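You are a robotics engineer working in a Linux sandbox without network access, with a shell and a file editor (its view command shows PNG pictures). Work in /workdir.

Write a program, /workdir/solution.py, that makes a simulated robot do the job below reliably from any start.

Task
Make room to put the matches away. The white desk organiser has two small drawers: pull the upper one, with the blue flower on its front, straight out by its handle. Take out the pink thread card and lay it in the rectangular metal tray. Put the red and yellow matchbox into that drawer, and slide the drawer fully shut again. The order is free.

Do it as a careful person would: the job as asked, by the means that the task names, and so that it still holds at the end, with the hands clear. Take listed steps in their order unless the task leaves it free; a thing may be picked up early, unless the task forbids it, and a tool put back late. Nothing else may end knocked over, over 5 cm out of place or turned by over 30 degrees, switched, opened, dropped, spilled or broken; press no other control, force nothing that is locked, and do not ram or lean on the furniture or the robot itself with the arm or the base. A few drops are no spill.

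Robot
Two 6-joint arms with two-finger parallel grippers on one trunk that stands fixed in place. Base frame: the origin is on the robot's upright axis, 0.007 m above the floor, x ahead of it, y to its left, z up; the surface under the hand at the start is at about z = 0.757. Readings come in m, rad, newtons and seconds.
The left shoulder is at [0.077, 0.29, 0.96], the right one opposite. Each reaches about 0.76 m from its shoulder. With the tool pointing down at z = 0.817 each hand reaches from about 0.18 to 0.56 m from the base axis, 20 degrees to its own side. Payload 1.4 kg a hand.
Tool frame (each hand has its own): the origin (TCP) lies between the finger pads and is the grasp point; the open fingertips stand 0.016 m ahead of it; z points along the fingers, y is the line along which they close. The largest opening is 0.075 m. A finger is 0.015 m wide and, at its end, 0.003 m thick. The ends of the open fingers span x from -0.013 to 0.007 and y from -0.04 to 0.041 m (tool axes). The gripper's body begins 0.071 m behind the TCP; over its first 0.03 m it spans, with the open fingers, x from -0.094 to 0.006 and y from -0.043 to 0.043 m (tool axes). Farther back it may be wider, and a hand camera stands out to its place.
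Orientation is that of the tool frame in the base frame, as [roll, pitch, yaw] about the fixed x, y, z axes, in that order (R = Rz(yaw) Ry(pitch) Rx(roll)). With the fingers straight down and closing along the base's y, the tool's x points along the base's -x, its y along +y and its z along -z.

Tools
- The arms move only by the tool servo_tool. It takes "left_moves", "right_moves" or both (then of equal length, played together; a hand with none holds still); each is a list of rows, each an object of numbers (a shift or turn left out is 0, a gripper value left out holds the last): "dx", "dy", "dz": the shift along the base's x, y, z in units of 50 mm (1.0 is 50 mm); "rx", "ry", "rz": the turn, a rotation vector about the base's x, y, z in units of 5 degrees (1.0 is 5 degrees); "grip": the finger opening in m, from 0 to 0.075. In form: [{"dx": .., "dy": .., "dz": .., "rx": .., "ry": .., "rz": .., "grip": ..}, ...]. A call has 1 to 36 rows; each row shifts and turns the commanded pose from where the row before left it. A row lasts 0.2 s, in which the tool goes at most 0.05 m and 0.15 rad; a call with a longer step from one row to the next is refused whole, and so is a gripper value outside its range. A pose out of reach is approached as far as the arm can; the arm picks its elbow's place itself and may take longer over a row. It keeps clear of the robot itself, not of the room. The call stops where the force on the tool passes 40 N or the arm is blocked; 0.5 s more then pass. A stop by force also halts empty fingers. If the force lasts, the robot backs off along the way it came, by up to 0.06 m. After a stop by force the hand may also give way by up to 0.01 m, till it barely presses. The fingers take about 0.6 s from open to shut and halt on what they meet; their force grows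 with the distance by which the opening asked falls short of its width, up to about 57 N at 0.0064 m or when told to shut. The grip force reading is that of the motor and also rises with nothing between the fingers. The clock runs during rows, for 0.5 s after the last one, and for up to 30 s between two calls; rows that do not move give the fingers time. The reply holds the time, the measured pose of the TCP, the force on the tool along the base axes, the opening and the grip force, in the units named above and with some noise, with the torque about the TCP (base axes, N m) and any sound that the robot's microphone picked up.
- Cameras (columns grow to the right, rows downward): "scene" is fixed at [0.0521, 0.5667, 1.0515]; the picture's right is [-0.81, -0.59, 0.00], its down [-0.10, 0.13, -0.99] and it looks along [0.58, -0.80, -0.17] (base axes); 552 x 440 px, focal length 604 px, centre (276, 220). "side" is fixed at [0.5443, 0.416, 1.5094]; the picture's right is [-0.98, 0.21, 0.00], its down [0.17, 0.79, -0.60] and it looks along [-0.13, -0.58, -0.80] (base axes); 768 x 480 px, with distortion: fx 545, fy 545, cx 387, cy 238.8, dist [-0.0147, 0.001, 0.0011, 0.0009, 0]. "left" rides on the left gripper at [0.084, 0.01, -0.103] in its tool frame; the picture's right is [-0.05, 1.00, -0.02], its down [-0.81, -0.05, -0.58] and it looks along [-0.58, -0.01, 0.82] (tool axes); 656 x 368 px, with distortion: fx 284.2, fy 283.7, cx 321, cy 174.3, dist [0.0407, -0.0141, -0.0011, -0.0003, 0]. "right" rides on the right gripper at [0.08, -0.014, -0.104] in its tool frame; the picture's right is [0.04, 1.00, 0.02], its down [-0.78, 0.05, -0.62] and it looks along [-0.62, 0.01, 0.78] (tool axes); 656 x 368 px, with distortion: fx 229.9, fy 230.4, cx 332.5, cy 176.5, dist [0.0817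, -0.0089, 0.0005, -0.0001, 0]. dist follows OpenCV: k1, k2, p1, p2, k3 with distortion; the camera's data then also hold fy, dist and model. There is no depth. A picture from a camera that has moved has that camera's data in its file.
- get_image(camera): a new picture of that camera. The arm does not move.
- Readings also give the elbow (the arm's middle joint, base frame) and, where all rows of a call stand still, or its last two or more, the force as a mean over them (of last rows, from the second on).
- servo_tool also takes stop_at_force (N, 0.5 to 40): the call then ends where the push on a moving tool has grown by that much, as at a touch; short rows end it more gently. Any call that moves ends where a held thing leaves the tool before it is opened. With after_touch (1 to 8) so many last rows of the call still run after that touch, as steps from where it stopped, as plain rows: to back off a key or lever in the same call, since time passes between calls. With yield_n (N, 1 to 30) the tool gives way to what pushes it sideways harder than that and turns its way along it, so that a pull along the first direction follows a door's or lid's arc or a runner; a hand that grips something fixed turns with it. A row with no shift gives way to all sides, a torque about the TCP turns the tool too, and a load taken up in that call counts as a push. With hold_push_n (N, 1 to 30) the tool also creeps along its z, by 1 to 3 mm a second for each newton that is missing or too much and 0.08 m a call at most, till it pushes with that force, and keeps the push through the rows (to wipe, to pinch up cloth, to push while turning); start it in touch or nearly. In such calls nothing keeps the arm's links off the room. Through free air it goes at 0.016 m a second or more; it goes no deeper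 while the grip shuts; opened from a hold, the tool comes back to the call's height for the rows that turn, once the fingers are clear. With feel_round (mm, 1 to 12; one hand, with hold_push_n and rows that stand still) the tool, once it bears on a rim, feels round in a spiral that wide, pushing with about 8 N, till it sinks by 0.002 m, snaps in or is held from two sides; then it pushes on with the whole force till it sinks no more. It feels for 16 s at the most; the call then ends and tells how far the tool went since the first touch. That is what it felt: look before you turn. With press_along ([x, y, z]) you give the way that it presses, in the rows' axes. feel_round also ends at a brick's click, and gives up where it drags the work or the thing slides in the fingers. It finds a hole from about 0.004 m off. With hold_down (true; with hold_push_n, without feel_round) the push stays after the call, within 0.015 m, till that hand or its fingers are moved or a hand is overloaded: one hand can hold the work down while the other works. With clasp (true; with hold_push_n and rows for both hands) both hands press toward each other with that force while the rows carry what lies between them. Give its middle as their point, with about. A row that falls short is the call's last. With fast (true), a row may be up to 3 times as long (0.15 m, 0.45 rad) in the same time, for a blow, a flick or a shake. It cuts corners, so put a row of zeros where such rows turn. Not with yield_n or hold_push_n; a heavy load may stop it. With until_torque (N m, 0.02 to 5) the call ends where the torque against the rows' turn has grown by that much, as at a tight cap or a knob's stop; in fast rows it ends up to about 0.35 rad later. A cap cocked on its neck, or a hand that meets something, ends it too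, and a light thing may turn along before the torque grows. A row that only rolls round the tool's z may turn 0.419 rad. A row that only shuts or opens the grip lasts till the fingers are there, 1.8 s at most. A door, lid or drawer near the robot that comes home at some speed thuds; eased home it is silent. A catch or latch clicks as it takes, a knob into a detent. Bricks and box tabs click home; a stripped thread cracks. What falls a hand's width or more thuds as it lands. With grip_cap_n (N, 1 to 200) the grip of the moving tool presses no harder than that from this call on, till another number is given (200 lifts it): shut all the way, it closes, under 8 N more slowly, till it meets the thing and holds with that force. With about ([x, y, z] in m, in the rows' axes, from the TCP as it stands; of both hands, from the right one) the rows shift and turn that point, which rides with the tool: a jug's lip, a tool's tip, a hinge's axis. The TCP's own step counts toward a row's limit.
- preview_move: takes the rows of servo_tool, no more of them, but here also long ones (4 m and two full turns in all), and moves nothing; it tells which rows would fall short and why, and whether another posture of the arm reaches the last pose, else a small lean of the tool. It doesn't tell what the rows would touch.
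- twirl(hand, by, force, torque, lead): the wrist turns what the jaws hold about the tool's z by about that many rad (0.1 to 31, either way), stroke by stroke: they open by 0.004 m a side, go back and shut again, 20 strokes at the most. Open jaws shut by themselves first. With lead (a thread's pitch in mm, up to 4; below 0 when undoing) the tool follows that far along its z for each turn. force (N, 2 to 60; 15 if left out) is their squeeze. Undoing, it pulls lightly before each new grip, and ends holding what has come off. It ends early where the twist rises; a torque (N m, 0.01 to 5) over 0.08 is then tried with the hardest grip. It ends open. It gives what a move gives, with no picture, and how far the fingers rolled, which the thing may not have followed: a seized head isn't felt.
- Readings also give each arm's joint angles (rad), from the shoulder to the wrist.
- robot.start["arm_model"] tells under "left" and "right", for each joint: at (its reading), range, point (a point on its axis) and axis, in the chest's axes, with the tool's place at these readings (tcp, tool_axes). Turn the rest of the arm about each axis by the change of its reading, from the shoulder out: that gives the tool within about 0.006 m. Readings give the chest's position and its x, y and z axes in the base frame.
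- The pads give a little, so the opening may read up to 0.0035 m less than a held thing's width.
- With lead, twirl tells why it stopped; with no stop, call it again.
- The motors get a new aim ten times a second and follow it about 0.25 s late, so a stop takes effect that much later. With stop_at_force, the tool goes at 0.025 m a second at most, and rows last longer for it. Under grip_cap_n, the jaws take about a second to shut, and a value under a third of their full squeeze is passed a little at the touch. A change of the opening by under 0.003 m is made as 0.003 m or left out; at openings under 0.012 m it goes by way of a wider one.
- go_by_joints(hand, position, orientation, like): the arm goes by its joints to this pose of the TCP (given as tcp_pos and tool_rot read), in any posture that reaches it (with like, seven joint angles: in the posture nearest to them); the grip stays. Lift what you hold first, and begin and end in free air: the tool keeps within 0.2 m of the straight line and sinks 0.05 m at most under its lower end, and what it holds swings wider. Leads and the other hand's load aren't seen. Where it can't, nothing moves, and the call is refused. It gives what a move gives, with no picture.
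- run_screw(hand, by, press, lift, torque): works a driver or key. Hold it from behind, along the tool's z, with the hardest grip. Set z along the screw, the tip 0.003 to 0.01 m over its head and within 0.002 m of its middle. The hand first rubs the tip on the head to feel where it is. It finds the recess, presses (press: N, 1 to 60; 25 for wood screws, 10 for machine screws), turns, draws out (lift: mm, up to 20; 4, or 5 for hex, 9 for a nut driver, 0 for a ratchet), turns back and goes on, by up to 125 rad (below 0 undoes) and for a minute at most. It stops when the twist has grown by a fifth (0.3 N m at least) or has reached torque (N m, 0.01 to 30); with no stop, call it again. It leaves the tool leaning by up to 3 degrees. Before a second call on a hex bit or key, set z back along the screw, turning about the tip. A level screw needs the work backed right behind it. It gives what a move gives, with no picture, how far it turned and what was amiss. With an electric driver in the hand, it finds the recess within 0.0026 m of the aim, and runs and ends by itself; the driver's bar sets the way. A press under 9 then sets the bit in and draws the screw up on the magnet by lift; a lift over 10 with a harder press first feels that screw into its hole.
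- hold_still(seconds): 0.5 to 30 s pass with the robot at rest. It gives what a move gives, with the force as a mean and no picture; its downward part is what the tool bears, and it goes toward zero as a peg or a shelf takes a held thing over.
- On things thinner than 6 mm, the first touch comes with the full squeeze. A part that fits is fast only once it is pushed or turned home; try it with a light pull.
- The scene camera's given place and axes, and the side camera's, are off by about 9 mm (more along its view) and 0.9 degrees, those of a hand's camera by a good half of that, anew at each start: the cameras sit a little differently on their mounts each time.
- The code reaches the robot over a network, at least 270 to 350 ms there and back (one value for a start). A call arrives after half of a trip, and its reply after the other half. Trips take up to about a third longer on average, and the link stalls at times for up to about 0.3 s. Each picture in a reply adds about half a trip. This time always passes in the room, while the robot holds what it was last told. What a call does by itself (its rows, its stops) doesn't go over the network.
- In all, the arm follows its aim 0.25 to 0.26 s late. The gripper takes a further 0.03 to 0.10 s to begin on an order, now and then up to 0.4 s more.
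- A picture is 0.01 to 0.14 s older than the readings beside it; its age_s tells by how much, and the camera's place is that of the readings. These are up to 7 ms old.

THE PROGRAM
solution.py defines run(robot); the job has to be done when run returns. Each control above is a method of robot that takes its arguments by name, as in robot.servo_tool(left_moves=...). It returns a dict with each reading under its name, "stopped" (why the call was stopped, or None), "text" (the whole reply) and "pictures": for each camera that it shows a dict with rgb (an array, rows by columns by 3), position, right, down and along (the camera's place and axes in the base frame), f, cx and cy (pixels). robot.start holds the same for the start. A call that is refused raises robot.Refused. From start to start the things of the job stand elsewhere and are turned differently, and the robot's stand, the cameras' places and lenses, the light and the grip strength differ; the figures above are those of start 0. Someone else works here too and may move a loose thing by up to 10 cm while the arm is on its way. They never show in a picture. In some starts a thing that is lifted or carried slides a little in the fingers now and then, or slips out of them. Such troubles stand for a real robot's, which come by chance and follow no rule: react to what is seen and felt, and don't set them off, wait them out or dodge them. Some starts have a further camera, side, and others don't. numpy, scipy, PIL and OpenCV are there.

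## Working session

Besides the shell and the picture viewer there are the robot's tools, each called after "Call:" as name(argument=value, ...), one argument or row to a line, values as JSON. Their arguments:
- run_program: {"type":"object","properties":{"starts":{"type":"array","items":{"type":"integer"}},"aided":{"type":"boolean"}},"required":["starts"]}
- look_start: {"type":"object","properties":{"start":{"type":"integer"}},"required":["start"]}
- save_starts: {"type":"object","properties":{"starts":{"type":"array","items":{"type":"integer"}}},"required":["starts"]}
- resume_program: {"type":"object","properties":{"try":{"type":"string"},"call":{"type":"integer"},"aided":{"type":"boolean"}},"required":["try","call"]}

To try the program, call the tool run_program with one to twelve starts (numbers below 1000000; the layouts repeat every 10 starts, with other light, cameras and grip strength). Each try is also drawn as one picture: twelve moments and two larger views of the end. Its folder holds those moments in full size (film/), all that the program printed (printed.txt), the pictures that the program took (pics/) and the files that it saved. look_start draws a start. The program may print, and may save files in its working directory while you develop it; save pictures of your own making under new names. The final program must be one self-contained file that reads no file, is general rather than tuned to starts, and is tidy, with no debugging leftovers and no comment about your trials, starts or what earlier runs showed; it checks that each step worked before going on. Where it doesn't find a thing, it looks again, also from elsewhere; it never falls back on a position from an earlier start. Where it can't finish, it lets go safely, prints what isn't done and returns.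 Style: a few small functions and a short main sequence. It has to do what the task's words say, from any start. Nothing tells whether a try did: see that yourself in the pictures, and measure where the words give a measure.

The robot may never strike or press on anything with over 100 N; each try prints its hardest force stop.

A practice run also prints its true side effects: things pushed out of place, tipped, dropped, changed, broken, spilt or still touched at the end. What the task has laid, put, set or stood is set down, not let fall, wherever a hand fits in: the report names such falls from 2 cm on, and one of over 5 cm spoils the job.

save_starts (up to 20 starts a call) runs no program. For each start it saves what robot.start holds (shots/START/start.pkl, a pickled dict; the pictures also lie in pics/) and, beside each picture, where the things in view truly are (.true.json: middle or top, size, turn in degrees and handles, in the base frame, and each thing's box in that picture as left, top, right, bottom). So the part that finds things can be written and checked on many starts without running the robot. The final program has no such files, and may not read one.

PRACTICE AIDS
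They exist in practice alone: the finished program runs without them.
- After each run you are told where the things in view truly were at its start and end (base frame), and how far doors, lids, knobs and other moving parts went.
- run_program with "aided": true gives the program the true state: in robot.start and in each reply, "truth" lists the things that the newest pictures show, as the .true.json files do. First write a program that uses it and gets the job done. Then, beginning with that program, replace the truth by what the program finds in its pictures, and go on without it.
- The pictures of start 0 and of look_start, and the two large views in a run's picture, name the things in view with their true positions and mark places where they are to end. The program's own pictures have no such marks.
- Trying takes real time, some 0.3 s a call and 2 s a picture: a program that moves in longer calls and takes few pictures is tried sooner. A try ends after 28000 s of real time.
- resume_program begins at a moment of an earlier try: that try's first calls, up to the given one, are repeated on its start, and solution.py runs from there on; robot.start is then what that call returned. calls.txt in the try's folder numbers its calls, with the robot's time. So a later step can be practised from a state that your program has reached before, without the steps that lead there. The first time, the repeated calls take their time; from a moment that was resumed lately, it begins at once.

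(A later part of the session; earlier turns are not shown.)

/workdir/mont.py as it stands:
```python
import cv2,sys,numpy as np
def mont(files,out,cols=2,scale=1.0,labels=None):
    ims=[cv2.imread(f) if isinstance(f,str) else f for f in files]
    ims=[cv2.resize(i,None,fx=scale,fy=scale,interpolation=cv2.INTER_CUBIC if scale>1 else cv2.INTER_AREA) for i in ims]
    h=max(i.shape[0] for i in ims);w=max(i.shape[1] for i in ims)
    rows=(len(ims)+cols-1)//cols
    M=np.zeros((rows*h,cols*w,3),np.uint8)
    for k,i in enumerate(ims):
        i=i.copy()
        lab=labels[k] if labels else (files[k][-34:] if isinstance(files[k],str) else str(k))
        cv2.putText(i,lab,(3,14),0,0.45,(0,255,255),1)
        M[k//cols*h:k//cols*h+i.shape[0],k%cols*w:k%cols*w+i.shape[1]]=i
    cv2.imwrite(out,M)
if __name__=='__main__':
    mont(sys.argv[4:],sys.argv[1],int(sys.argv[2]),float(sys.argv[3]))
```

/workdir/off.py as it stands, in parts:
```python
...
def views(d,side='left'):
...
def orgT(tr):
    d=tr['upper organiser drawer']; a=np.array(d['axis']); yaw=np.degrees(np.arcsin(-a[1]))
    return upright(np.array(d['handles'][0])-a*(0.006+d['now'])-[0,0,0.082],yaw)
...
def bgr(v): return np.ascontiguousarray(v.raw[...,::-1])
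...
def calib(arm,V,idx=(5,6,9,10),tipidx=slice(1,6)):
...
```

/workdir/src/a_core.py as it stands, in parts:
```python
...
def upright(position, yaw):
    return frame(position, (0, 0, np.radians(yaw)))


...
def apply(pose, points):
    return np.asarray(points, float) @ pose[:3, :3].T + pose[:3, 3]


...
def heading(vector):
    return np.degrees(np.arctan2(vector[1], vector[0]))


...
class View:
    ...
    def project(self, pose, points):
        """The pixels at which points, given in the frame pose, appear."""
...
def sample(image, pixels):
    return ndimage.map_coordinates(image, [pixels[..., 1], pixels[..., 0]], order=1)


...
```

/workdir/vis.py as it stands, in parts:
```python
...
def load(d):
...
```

```bash
cd /workdir && cat runs/008_start12/say.txt | cut -c1-230; cat > t10.py <<'E'
from off import *
arm,V=views('runs/008_start12')
print(len(V))
mont([bgr(v)[::-1,::-1] for v in V[-8:]],'v/a.png',2,1.0)
import pprint; pprint.pprint(V[-1].tr,width=220,compact=True)
E
python3 t10.py
```

```text
1 PIC 1  drawer 0.0
2 PIC 2  drawer 0.0
3 R move t5 n 15 P [ 218.7 -448.9 1000.9] lag [ 1.3 -1.1 -0.9] F [-2.1  2.2 -3. ] g 0.0749 0.1 
4 L survey/move t7 n 6 P [401.2 168.6 946.4] lag [-1.2  1.4 -6.4] F [-2.1  1.3 -0.6] g 0.0749 0.2 
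5 PIC 3 survey drawer 0.0
6 L study/move t11 n 5 P [478.3 262.6 960.2] lag [ 0.3 -0.  -3.2] F [-6.4  0.4 -3.3] g 0.0749 0.0 
7 PIC 4 study drawer 0.0
8 L study/move t13 n 2 P [478.1 270.3 914.5] lag [-0.3  2.2 -2.5] F [ 3.6 -0.8  2.4] g 0.0749 0.2 
9 PIC 5 study drawer 0.0
10 L study/move t15 n 7 P [479.8 263.2 933.6] lag [-1.2 -0.6  3.4] F [3.5 0.2 0.3] g 0.0749 0.0 
11 PIC 6 study drawer 0.0
12 L study/move t18 n 7 P [489.6 253.4 915.7] lag [-0.2  0.  -3.7] F [-1.7  1.5  3.8] g 0.0749 0.1 
13 PIC 7 study drawer 0.0
fit 0.8019323671497585
CAL O [0.5692 0.2696 0.7775] 5.1 dq [ 0.   0.   0.   2.2 -2.3  1.2] mount [ 1.1 -1.3  0.5  0.1 -0.  -0.5] [0.27]
fit 0.7922705314009661
CAL O [0.5684 0.2748 0.7769] 6.9 dq [-0.   0.   0.   2.4 -1.3  2.8] mount [ 1.2 -1.4  0.6  0.1 -0.1 -0.5] [0.27, 0.31]
fit 0.7632850241545893
CAL O [0.5636 0.2697 0.7779] 5.3 dq [-0.  -0.2  0.1  2.9 -2.1  1.8] mount [ 2.6 -1.9 -1.2 -0.2 -0.6 -0.3] [0.3, 0.38, 0.42]
fit 0.8115942028985508
CAL O [0.5602 0.2657 0.774 ] 4.7 dq [-0.  -0.3  0.8  2.7 -3.3  0.9] mount [-0.3 -2.9 -1.2 -0.4  0.4 -0.2] [0.36, 0.36, 0.44, 0.38]
handle 20 80
14 L move t22 n 8 P [-122.9  119.7  154.3] lag [2.8 0.6 5.7] F [ 3.3  0.1 -1. ] g 0.0749 0.0 
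15 R study/move t27 n 19 P [446.3  51.3 954.9] lag [ 0.9  4.3 -0.9] F [-0.3  0.3  0.1] g 0.0749 0.0 
16 PIC 8 study drawer 0.0
17 R study/move t29 n 3 P [491.9  95.9 936.8] lag [ 1.8  3.7 -2.8] F [-8.9 -8.6 -2.1] g 0.0749 0.1 
18 PIC 9 study drawer 0.0
19 R study/move t31 n 4 P [483.8 108.3 947.9] lag [-0.9  0.4 -3.9] F [-5.9 -7.7 -1.9] g 0.0749 0.1 
20 PIC 10 study drawer 0.0
fit 0.7004830917874396
CAL O [0.5756 0.2808 0.7749] 7.7 dq [-0.  -0.  -0.  -0.3  0.6 -0.4] mount [ 3.4  2.3 13.6 -0.1  0.   0.3] [0.3]
fit 0.7729468599033816
CAL O [0.5818 0.2785 0.7745] 5.8 dq [-0.   0.1 -0.  -0.4  1.1  1. ] mount [ 4.4  1.5 13.5 -0.2 -0.1  0.2] [0.32, 0.27]
fit 0.6570048309178744
CAL O [0.5813 0.2787 0.7737] 5.7 dq [-0.   0.2 -0.  -0.2  1.2  1.3] mount [ 3.4  0.7 13.3 -0.6  0.4  0.1] [0.36, 0.29, 0.32]
reach True
21 R move t37 n 15 P [  55.7 -217.5   95.1] lag [-1.9  2.3 -9.1] F [-9.2 -6.6  2.2] g 0.0 37.1 
22 R trim t38 n 1 P [  54.5 -216.1   80.8] lag [-2.2  2.8 -6. ] F [-8.3 -4.8  1.9] g 0.0 37.2 
23 PIC 11  drawer 0.0
24 R move t40 n 3 P [  56.7 -215.1   70.2] lag [ -2.6  -0.3 -12.2] F [-0.8  0.3  3.4] g 0.0 36.8 
   dev [ 2.7  0.3  4.2  0.7 -0.7 -0.1]
25 R press_down t43 n 12 P [  55.4 -217.2   63.6] lag [ -42.5  -26.1 -105.4] F [-0.1  0.7  8.2] g 0.0 37.2 
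   dev [ 1.6 -1.9 -2.4  0.9 -0.6  0.1]
26 PIC 12  drawer -0.0
27 L move t46 n 9 P [-53.4 -19.3  87.6] lag [ 1.6 -0.8 -2.9] F [-4.   1.8  3. ] g 0.03 0.0 
28 L move t47 n 1 P [-33.6 -18.7  88.3] lag [ 1.8 -1.4 -3.6] F [-4.   1.1  3. ] g 0.03 0.1 
29 L trim t48 n 1 P [-31.5 -20.5  84.8] lag [ 0.9 -0.9 -3.1] F [-2.6  1.2  3.3] g 0.03 0.0 
30 L move t50 n 3 P [-17.  -19.6  87.6] lag [ 3.2 -0.3 -2.9] F [-5.5  0.8  5.9] g 0.03 0.3 
31 L trim t51 n 1 P [-15.6 -19.8  87.6] lag [ 4.3 -0.5 -5.2] F [-3.8  1.3  1. ] g 0.03 0.3 
32 L trim t52 n 1 P [-13.9 -19.9  87.4] lag [ 3.8 -0.7 -7.5] F [-5.6  1.1  2.4] g 0.03 0.1 
33 L trim t53 n 1 P [-13.9 -20.1  87.1] lag [ 3.7 -0.8 -9.4] F [-4.1  0.6  3.8] g 0.03 0.1 
34 L trim t54 n 1 P [-14.  -20.3  86.6] lag [  3.7  -0.7 -10.9] F [-4.5 -0.1  5. ] g 0.03 0.2 
35 L trim t55 n 1 P [-13.9 -20.3  86.4] lag [  3.5  -0.7 -12.3] F [-2.4 -1.9  2.3] g 0.03 0.9 
36 L trim t56 n 1 P [-13.8 -20.   85.7] lag [  3.3  -0.9 -13. ] F [-2.7  0.   3.8] g 0.03 0.9 
37 PIC 13  drawer -0.0
38 L  t59 n 1 P [-12.3 -21.9  82.1] lag [ 1.3  0.8 -9.7] F [-1.6 -0.5  3.8] g 0.0042 34.1 
39 L  t61 n 4 P [-25.4 -23.9  82. ] lag [-5.7  2.1 -9.4] F [ 5.3 -1.7 -0.2] g 0.0042 34.4 
40 PIC 14  drawer 0.0123
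   right [  55.5242 -217.4754   63.627 ] [-0.2 -0.4  8. ] [0.648, 0.2, 0.831] -86.0
41 L  t64 n 7 P [-58.7 -23.5  81.4] lag [-7.4  1.8 -8.4] F [ 4.3 -0.1 -0.5] g 0.0042 34.3 
42 PIC 15  drawer 0.045
   right [  55.5242 -217.4754   63.627 ] [-0.5 -0.9  8.3] [0.648, 0.2, 0.831] -86.0
43 L  t67 n 8 P [-99.3 -23.1  80.9] lag [-6.9  2.  -7.5] F [ 4.2  0.7 -0.4] g 0.0042 33.5 
44 PIC 16  drawer 0.085
   right [  55.5315 -217.4733   63.627 ] [ 0.1 -0.5  8.5] [0.648, 0.2, 0.831] -85.0
45 L  t68 n 1 P [-104.3  -19.7   73.7] lag [-2.1 -0.7 -0.5] F [ 1.7  0.2 -0.4] g 0.03 0.2 
46 L move t70 n 1 P [-127.7  -18.4   80. ] lag [ 0.7 -1.8  4.5] F [ 0.2  0.3 -0.1] g 0.03 0.0 
47 PIC 17  drawer 0.085
48 R move t73 n 12 P [  52.7 -218.1   81.9] lag [ 0.9  3.1 14.2] F [ 2.5  1.4 -2.1] g 0.0 37.6 
49 R move t79 n 22 P [-348.5 -649.   204.5] lag [0.8 1.8 1.9] F [-3.8  2.5 -4.1] g 0.0 37.1 
50 L move t81 n 7 P [-142.5    1.9  155.1] lag [ 2.5 -1.6  5. ] F [ 0.9 -0.9 -3.7] g 0.0749 0.2 
51 PIC 18  drawer 0.085
52 L move t84 n 8 P [-134.    -0.4  180.3] lag [ 3.9  0.8 -0.5] F [-5.2  0.2 -2.3] g 0.0749 0.0 
53 PIC 19  drawer 0.085
54 L move t86 n 2 P [-112.4   -0.   161.5] lag [ 2.4  0.3 -1.7] F [-7.2  0.4 -2.9] g 0.0749 0.0 
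55 PIC 20  drawer 0.085
56 L move t88 n 3 P [-131.2  -49.3  167.8] lag [ 1.2 -0.7  2.4] F [ 4.5 -0.3  2. ] g 0.0749 0.0 
57 PIC 21  drawer 0.085
58 L move t90 n 7 P [-214.9 -148.3  186.5] lag [ 1.7 -0.1 -0.6] F [-6.6  5.  -3.1] g 0.0749 0.1 
59 PIC 22  drawer 0.085
60 L move t93 n 4 P [-262.5  -44.2  185.7] lag [-2.3  0.   0.2] F [ 5.7 -2.9  2.4] g 0.0749 0.1 
61 PIC 23  drawer 0.085
62 L move t95 n 7 P [-260.4 -243.1  187.8] lag [-0.8 -2.  -2. ] F [-5.6  5.8 -3. ] g 0.0749 0.1 
63 PIC 24  drawer 0.085
19
{'black hair oil bottle': {'centre': [0.766, 0.072, 0.871], 'foot_top_z': [0.772, 0.97], 'name': 'black hair oil bottle', 'size': [0.033, 0.033, 0.198], 'tilt': 0, 'yaw': -92.0},
 'black hair oil bottle cap': {'centre': [0.766, 0.072, 0.953], 'foot_top_z': [0.933, 0.973], 'name': 'black hair oil bottle cap', 'size': [0.03, 0.03, 0.04], 'tilt': 0, 'yaw': -92.0},
 'clear card case': {'centre': [0.676, 0.15, 0.827], 'foot_top_z': [0.775, 0.879], 'name': 'clear card case', 'size': [0.13, 0.028, 0.104], 'tilt': 0, 'yaw': -86.0},
 'cooling tray': {'centre': [0.342, -0.023, 0.78], 'foot_top_z': [0.772, 0.788], 'name': 'cooling tray', 'size': [0.19, 0.13, 0.016], 'tilt': 0, 'yaw': 135.0},
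 'crushed foil mould': {'centre': [0.498, -0.481, 0.778], 'foot_top_z': [0.772, 0.785], 'name': 'crushed foil mould', 'size': [0.04, 0.027, 0.013], 'tilt': 0, 'yaw': -59.0},
 'desk organiser': {'centre': [0.648, 0.2, 0.831], 'foot_top_z': [0.772, 0.89], 'name': 'desk organiser', 'size': [0.297, 0.12, 0.118], 'tilt': 0, 'yaw': -86.0},
 'epoxy sachet': {'centre': [0.608, 0.417, 0.922], 'foot_top_z': [0.92, 0.924], 'name': 'epoxy sachet', 'size': [0.075, 0.019, 0.004], 'tilt': 0, 'yaw': 5.0},
 'eraser': {'centre': [0.622, 0.295, 0.786], 'foot_top_z': [0.78, 0.791], 'name': 'eraser', 'size': [0.04, 0.02, 0.011], 'tilt': 0, 'yaw': -93.0},
 'flower snow globe': {'centre': [0.622, 0.278, 0.922], 'foot_top_z': [0.862, 0.981], 'name': 'flower snow globe', 'size': [0.074, 0.074, 0.12], 'tilt': 0, 'yaw': -85.0},
 'foil mould': {'centre': [0.422, 0.431, 0.775], 'foot_top_z': [0.768, 0.782], 'name': 'foil mould', 'size': [0.039, 0.039, 0.014], 'tilt': 0, 'yaw': 146.0},
 'green-topped glitter pot': {'centre': [0.742, 0.159, 0.889], 'foot_top_z': [0.88, 0.898], 'name': 'green-topped glitter pot', 'size': [0.019, 0.019, 0.018], 'tilt': 0, 'yaw': -84.0},
 'kitchen scale tare button': {'axis': [0.0, 0.0, -1.0],
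                               'centre': [0.57, -0.594, 0.791],
                               'handles': [[0.57, -0.594, 0.792]],
                               'moves': 'slides',
                               'name': 'kitchen scale tare button',
                               'now': -0.0,
                               'shut_open': [0.0, 0.002]},
 'lower organiser drawer': {'axis': [-1.0, -0.08, 0.0], 'centre': [0.63, 0.283, 0.787], 'handles': [[0.574, 0.278, 0.811]], 'moves': 'slides', 'name': 'lower organiser drawer', 'now': 0.0, 'shut_open': [0.0, 0.085]},
 'magenta craft box': {'centre': [0.739, 0.023, 0.831], 'foot_top_z': [0.772, 0.89], 'name': 'magenta craft box', 'size': [0.2, 0.026, 0.118], 'tilt': 0, 'yaw': -84.0},
 'matchbox': {'centre': [0.424, 0.167, 0.782], 'foot_top_z': [0.772, 0.792], 'name': 'matchbox', 'size': [0.035, 0.05, 0.02], 'tilt': 0, 'yaw': 161.0},
 'pale pink bead box': {'centre': [0.741, 0.159, 0.826], 'foot_top_z': [0.772, 0.88], 'name': 'pale pink bead box', 'size': [0.066, 0.046, 0.108], 'tilt': 0, 'yaw': -84.0},
 'paper clip box': {'centre': [0.626, 0.144, 0.786], 'foot_top_z': [0.775, 0.797], 'name': 'paper clip box', 'size': [0.042, 0.044, 0.022], 'tilt': 0, 'yaw': -86.0},
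 'pink lip balm pot': {'centre': [0.632, 0.075, 0.794], 'foot_top_z': [0.775, 0.814], 'name': 'pink lip balm pot', 'size': [0.033, 0.033, 0.039], 'tilt': 0, 'yaw': -86.0},
 'pink thread card': {'centre': [0.539, 0.268, 0.829], 'foot_top_z': [0.823, 0.835], 'name': 'pink thread card', 'size': [0.045, 0.03, 0.012], 'tilt': 0, 'yaw': -73.0},
 'pink toadstool figurine': {'centre': [0.65, -0.06, 0.795], 'foot_top_z': [0.772, 0.818], 'name': 'pink toadstool figurine', 'size': [0.042, 0.04, 0.046], 'tilt': 0, 'yaw': -30.0},
 'plastic wax scraper': {'centre': [0.449, -0.381, 0.779], 'foot_top_z': [0.772, 0.786], 'name': 'plastic wax scraper', 'size': [0.122, 0.05, 0.014], 'tilt': 0, 'yaw': 86.0},
 'putty tube': {'centre': [0.624, 0.397, 0.927], 'foot_top_z': [0.918, 0.937], 'name': 'putty tube', 'size': [0.074, 0.021, 0.015], 'tilt': 10, 'yaw': 6.0},
 'red lotion bottle cap': {'centre': [0.762, 0.108, 0.863], 'foot_top_z': [0.853, 0.873], 'name': 'red lotion bottle cap', 'size': [0.029, 0.029, 0.02], 'tilt': 0, 'yaw': -71.0},
 'red toadstool figurine': {'centre': [0.683, 0.0, 0.795], 'foot_top_z': [0.772, 0.818], 'name': 'red toadstool figurine', 'size': [0.042, 0.04, 0.046], 'tilt': 0, 'yaw': -84.0},
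 'small ink pad': {'centre': [0.629, 0.105, 0.785], 'foot_top_z': [0.775, 0.795], 'name': 'small ink pad', 'size': [0.022, 0.042, 0.02], 'tilt': 0, 'yaw': -86.0},
 'sponge': {'centre': [0.357, -0.309, 0.788], 'corners': [[0.403, -0.337, 0.775], [0.364, -0.256, 0.775], [0.31, -0.282, 0.789], [0.349, -0.363, 0.801]], 'name': 'sponge', 'top_z': 0.804},
 'super glue tube': {'centre': [0.593, 0.436, 0.926], 'foot_top_z': [0.919, 0.933], 'name': 'super glue tube', 'size': [0.072, 0.017, 0.012], 'tilt': 8, 'yaw': 4.0},
 'tabbed wick': {'centre': [0.499, 0.417, 0.775], 'foot_top_z': [0.765, 0.784], 'name': 'tabbed wick', 'size': [0.013, 0.013, 0.024], 'tilt': 97, 'yaw': -3.0},
 'upper organiser drawer': {'axis': [-1.0, -0.08, 0.0], 'centre': [0.546, 0.276, 0.83], 'handles': [[0.49, 0.272, 0.854]], 'moves': 'slides', 'name': 'upper organiser drawer', 'now': 0.085, 'shut_open': [0.0, 0.085]},
 'wax pellet tub': {'centre': [0.572, -0.348, 0.81], 'foot_top_z': [0.772, 0.847], 'name': 'wax pellet tub', 'size': [0.112, 0.109, 0.075], 'tilt': 0, 'yaw': -84.0},
 'white spray bottle': {'centre': [0.642, 0.453, 0.971], 'foot_top_z': [0.92, 1.022], 'name': 'white spray bottle', 'size': [0.032, 0.032, 0.102], 'tilt': 0, 'yaw': -103.0},
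 'yellow toadstool figurine': {'centre': [0.625, -0.173, 0.795], 'foot_top_z': [0.772, 0.818], 'name': 'yellow toadstool figurine', 'size': [0.042, 0.04, 0.046], 'tilt': 0, 'yaw': 94.0}}
```

View /workdir/v/a.png

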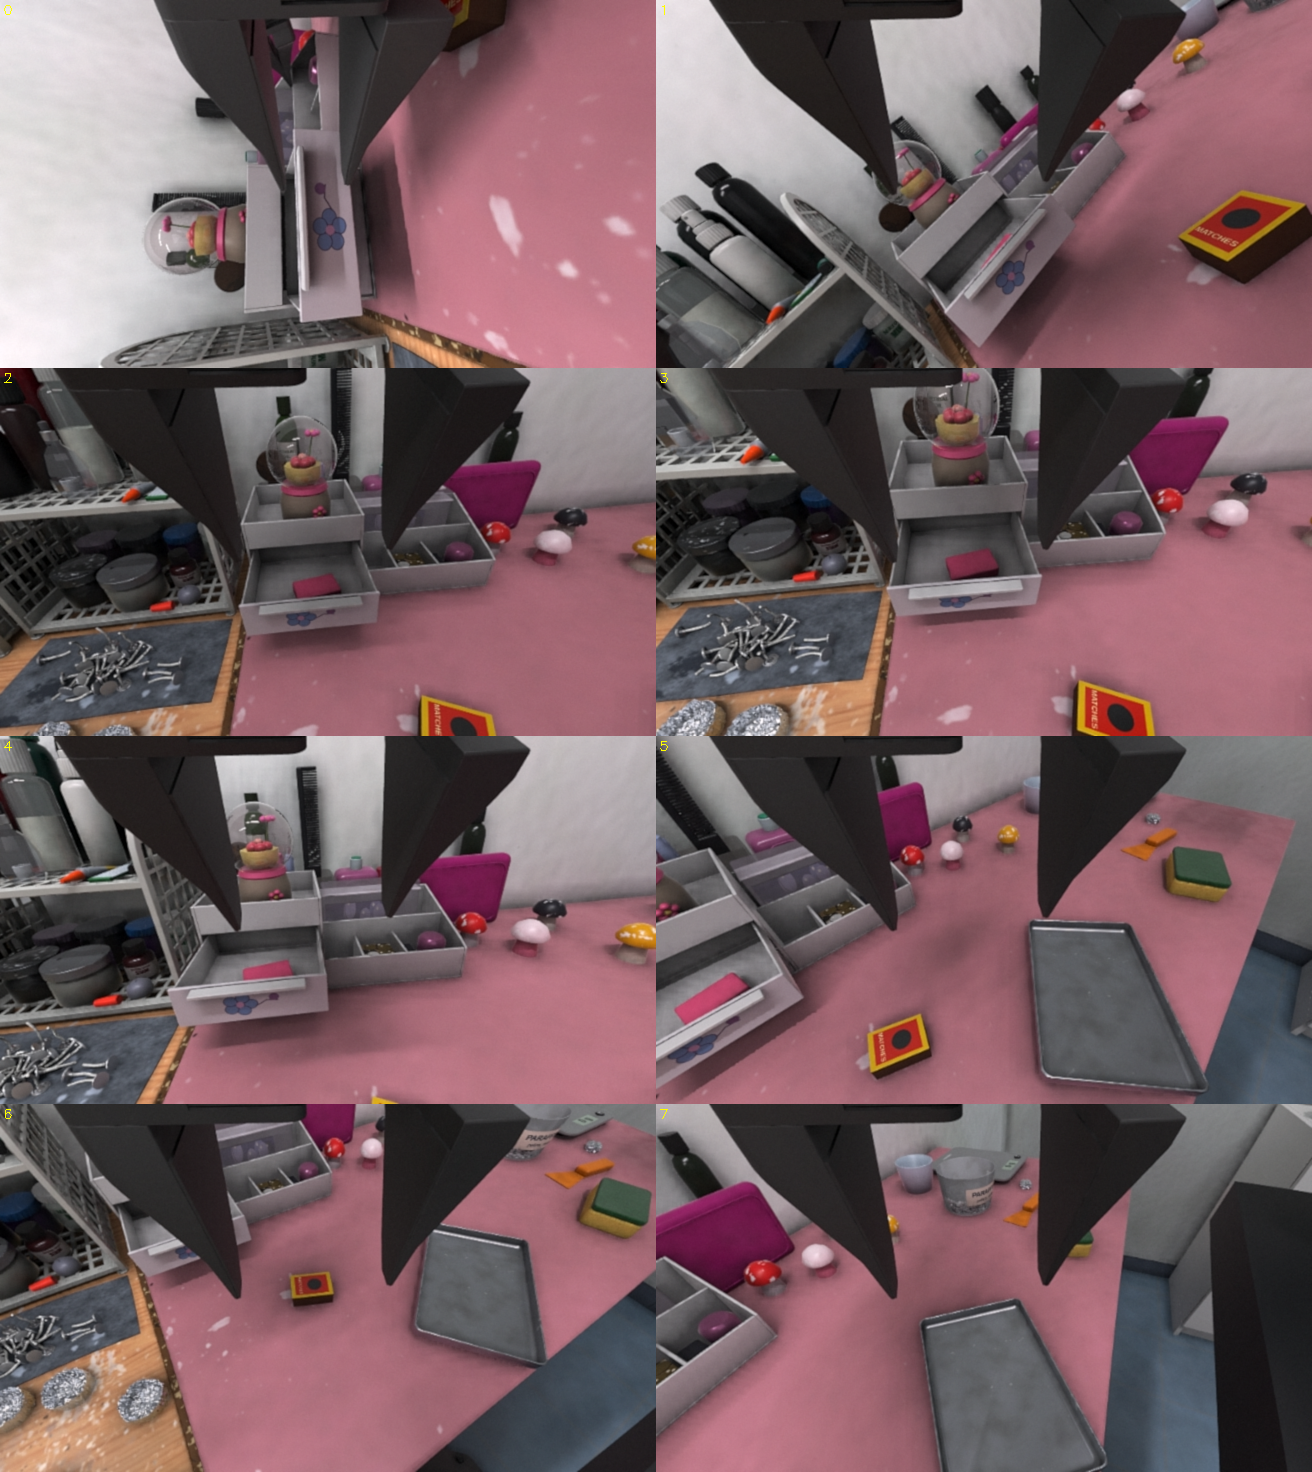

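View /workdir/start0/pics/000_side.png

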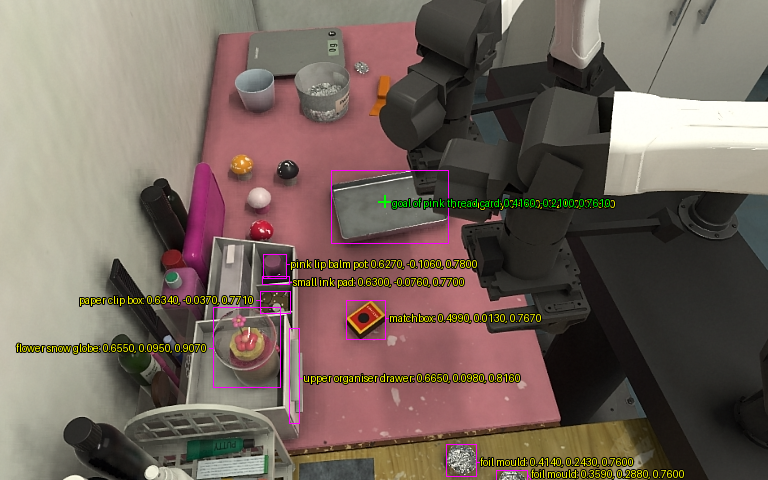

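```bash
cd /workdir && cat > t10.py <<'E'
from off import *
lay=pickle.load(open('lay.pkl','rb'))
print([ (k,lay[k][1].get('upper organiser drawer',{}).get('now')) for k in lay])
arm,V=views('runs/008_start12')
v=V[-6]
def onplane(px,x):
    flat=cv2.undistortPoints(np.array(px,float).reshape(-1,1,2),v.lens,v.distortion)[:,0]
    C=inv(v.tool)@v.camera
    rays=np.c_[flat,np.ones(len(flat))]@C[:3,:3].T
    return (C[:3,3]+rays*(x-C[0,3])/rays[:,:1])*1000
fl=lambda P:[(655-x,367-(y-368)) for x,y in P]
print(onplane(fl([(390,550),(420,505),(470,445),(530,395),(515,370),(400,370),(385,500),(240,562),(190,515),(130,455),(85,410),(65,370),(210,385)]),0.0055).round(1))
im=bgr(v)[::-1,::-1]
im=cv2.resize((255*(im/255.)**0.5).astype(np.uint8),None,fx=2,fy=2,interpolation=cv2.INTER_CUBIC)
cv2.imwrite('v/a.png',im)
E
python3 t10.py; ls runs/008_start12 runs/008_start12/film
```

```text
[(0, 0.0), (1, 0.0), (2, 0.0), (3, 0.0), (4, 0.0), (5, 0.0), (6, 0.0), (7, 0.0), (8, 0.0), (9, 0.0), (10, 0.0), (11, 0.0), (12, 0.0), (13, 0.0), (14, 0.0), (15, 0.0), (16, 0.0), (17, 0.0), (18, 0.0), (19, 0.0)]
[[  5.5 -41.2  16.8]
 [  5.5 -47.2 -15.9]
 [  5.5 -56.2 -44.1]
 [  5.5 -67.6 -60. ]
 [  5.5 -58.1 -67.2]
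 [  5.5 -24.  -68.7]
 [  5.5 -30.4 -20.6]
 [  5.5  38.7  15.6]
 [  5.5  50.2 -19.9]
 [  5.5  57.8 -47.2]
 [  5.5  61.8 -61.1]
 [  5.5  60.2 -70.6]
 [  5.5  27.6 -66.6]]
runs/008_start12:
calls.txt
film
film.png
log.pkl
pics
printed.txt
say.txt
solution.py

runs/008_start12/film:
00_0s.png
01_7s.png
02_18s.png
03_27s.png
04_43s.png
05_48s.png
06_59s.png
07_67s.png
08_79s.png
09_84s.png
10_96s.png
11_96s.png
```

View /workdir/v/a.png

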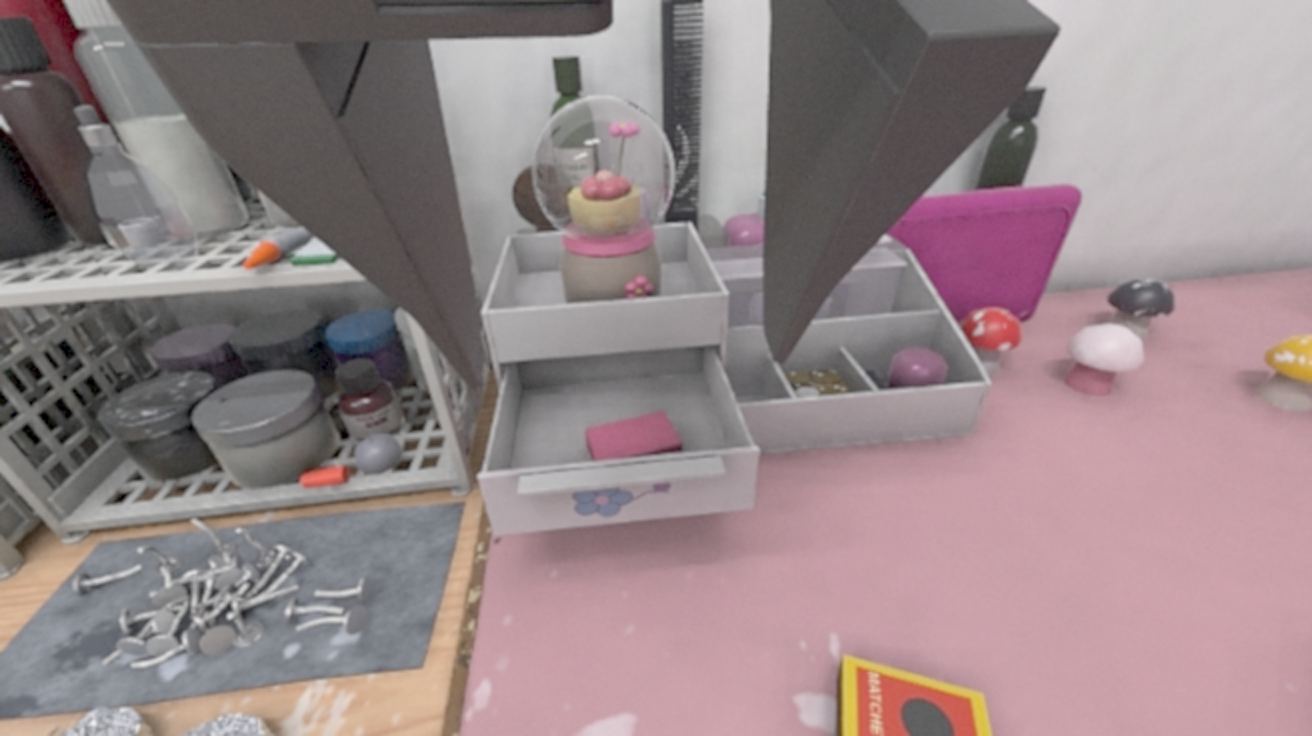

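View /workdir/runs/008_start12/film.png

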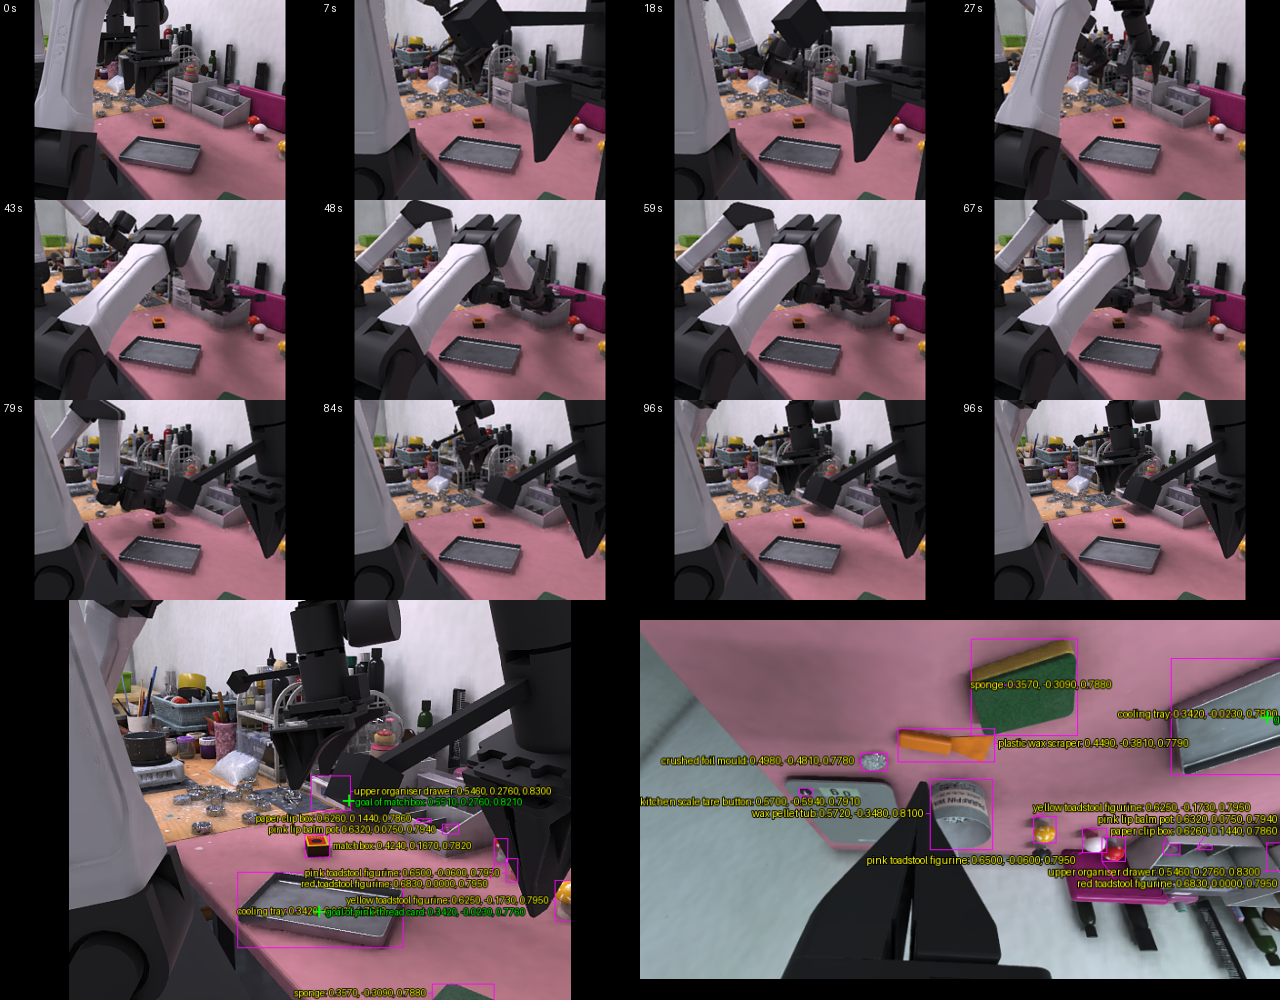

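```bash
cd /workdir && cat > t10.py <<'E'
from off import *
def tint(v,P):
    u=v.project(np.eye(4),P); c=np.array([sample(v.rgb[...,k],u) for k in range(3)]).T
    l=np.log(c+4); f=np.c_[l[:,0]-l[:,1],l[:,2]-l[:,1],c[:,0]]
    return np.median(f,0).round(2)
ims=[]
for s in (11,12,13,15,19,20):
    arm,V=views(f'runs/004_start{s}'); O=calib(arm,V,(5,8,9,10)); T=O@inv(orgT(V[-1].tr)); tr=V[-1].tr
    g=np.mgrid[-1:1:7j,-1:1:7j].reshape(2,-1).T
    t=tr['cooling tray']; TP=T@upright(t['centre'],t['yaw'])
    m=tr['matchbox']; MP=T@upright(m['centre'],m['yaw'])
    print(s,'table',tint(V[4],apply(O,np.c_[g*[.02,.05]+[-.05,-.05],0*g[:,0]])),'tray',tint(V[15],apply(TP,np.c_[g*[.06,.04],0*g[:,0]])),'orgfront',tint(V[5],apply(O,np.c_[0*g[:,0],g*[.04,.008]+[0,.1]])))
    ims+=[bgr(V[i])[::-1,::-1] for i in (13,14,15)]
mont(ims,'v/a.png',3,0.8)
lay=pickle.load(open('lay.pkl','rb'))
for k in range(10):
    O,tr=lay[k]; r=lambda p: round(float(norm(np.array(p[:2])-[.06,.3])),3)
    print(k,O[:3,3].round(3),round(heading(O[:,0]),1),'r',r(O[:3,3]),'match',tr['matchbox']['centre'][:2],r(tr['matchbox']['centre']),'tray',tr['cooling tray']['centre'][:2],tr['cooling tray']['yaw'],r(tr['cooling tray']['centre']))
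E
python3 t10.py
```

```text
11 table [  0.25   0.04 135.72] tray [ -0.13  -0.02 108.24] orgfront [ -0.06  -0.04 128.57]
12 table [  0.44   0.1  157.01] tray [ -0.02   0.03 112.35] orgfront [  0.11   0.02 106.41]
13 table [  0.38  -0.02 158.73] tray [ -0.02  -0.06 130.  ] orgfront [  0.08  -0.07 116.87]
15 table [  0.47   0.2  185.36] tray [  0.01   0.04 159.24] orgfront [  0.11   0.04 167.71]
19 table [  0.41   0.08 138.69] tray [  0.03   0.02 125.2 ] orgfront [  0.1   -0.   115.95]
20 table [  0.35   0.17 146.15] tray [ -0.06   0.06 100.05] orgfront [  0.03   0.06 122.74]
0 [0.615 0.103 0.757] -6.3 r 0.589 match [0.499, 0.013] 0.524 tray [0.416, -0.21] 1.0 0.622
1 [0.576 0.163 0.756] 0.0 r 0.534 match [0.453, 0.159] 0.418 tray [0.463, -0.059] 1.0 0.54
2 [0.576 0.278 0.771] 5.7 r 0.516 match [0.424, 0.167] 0.388 tray [0.342, -0.023] 135.0 0.429
3 [0.6   0.14  0.769] 4.0 r 0.563 match [0.295, -0.037] 0.411 tray [0.486, -0.186] 168.0 0.646
4 [0.582 0.217 0.764] 4.0 r 0.528 match [0.445, 0.17] 0.406 tray [0.439, -0.071] -135.0 0.53
5 [0.594 0.195 0.772] -3.4 r 0.544 match [0.313, 0.181] 0.28 tray [0.302, -0.053] -173.0 0.428
6 [0.573 0.209 0.766] 5.7 r 0.521 match [0.318, 0.17] 0.289 tray [0.428, -0.037] -21.0 0.499
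7 [0.61  0.172 0.772] 1.1 r 0.565 match [0.38, 0.19] 0.338 tray [0.356, -0.064] -96.0 0.469
8 [0.55  0.232 0.772] 4.0 r 0.495 match [0.363, 0.219] 0.314 tray [0.323, -0.058] -150.0 0.444
9 [0.62  0.212 0.77 ] 1.1 r 0.567 match [0.32, 0.188] 0.283 tray [0.484, 0.058] -128.0 0.488
```

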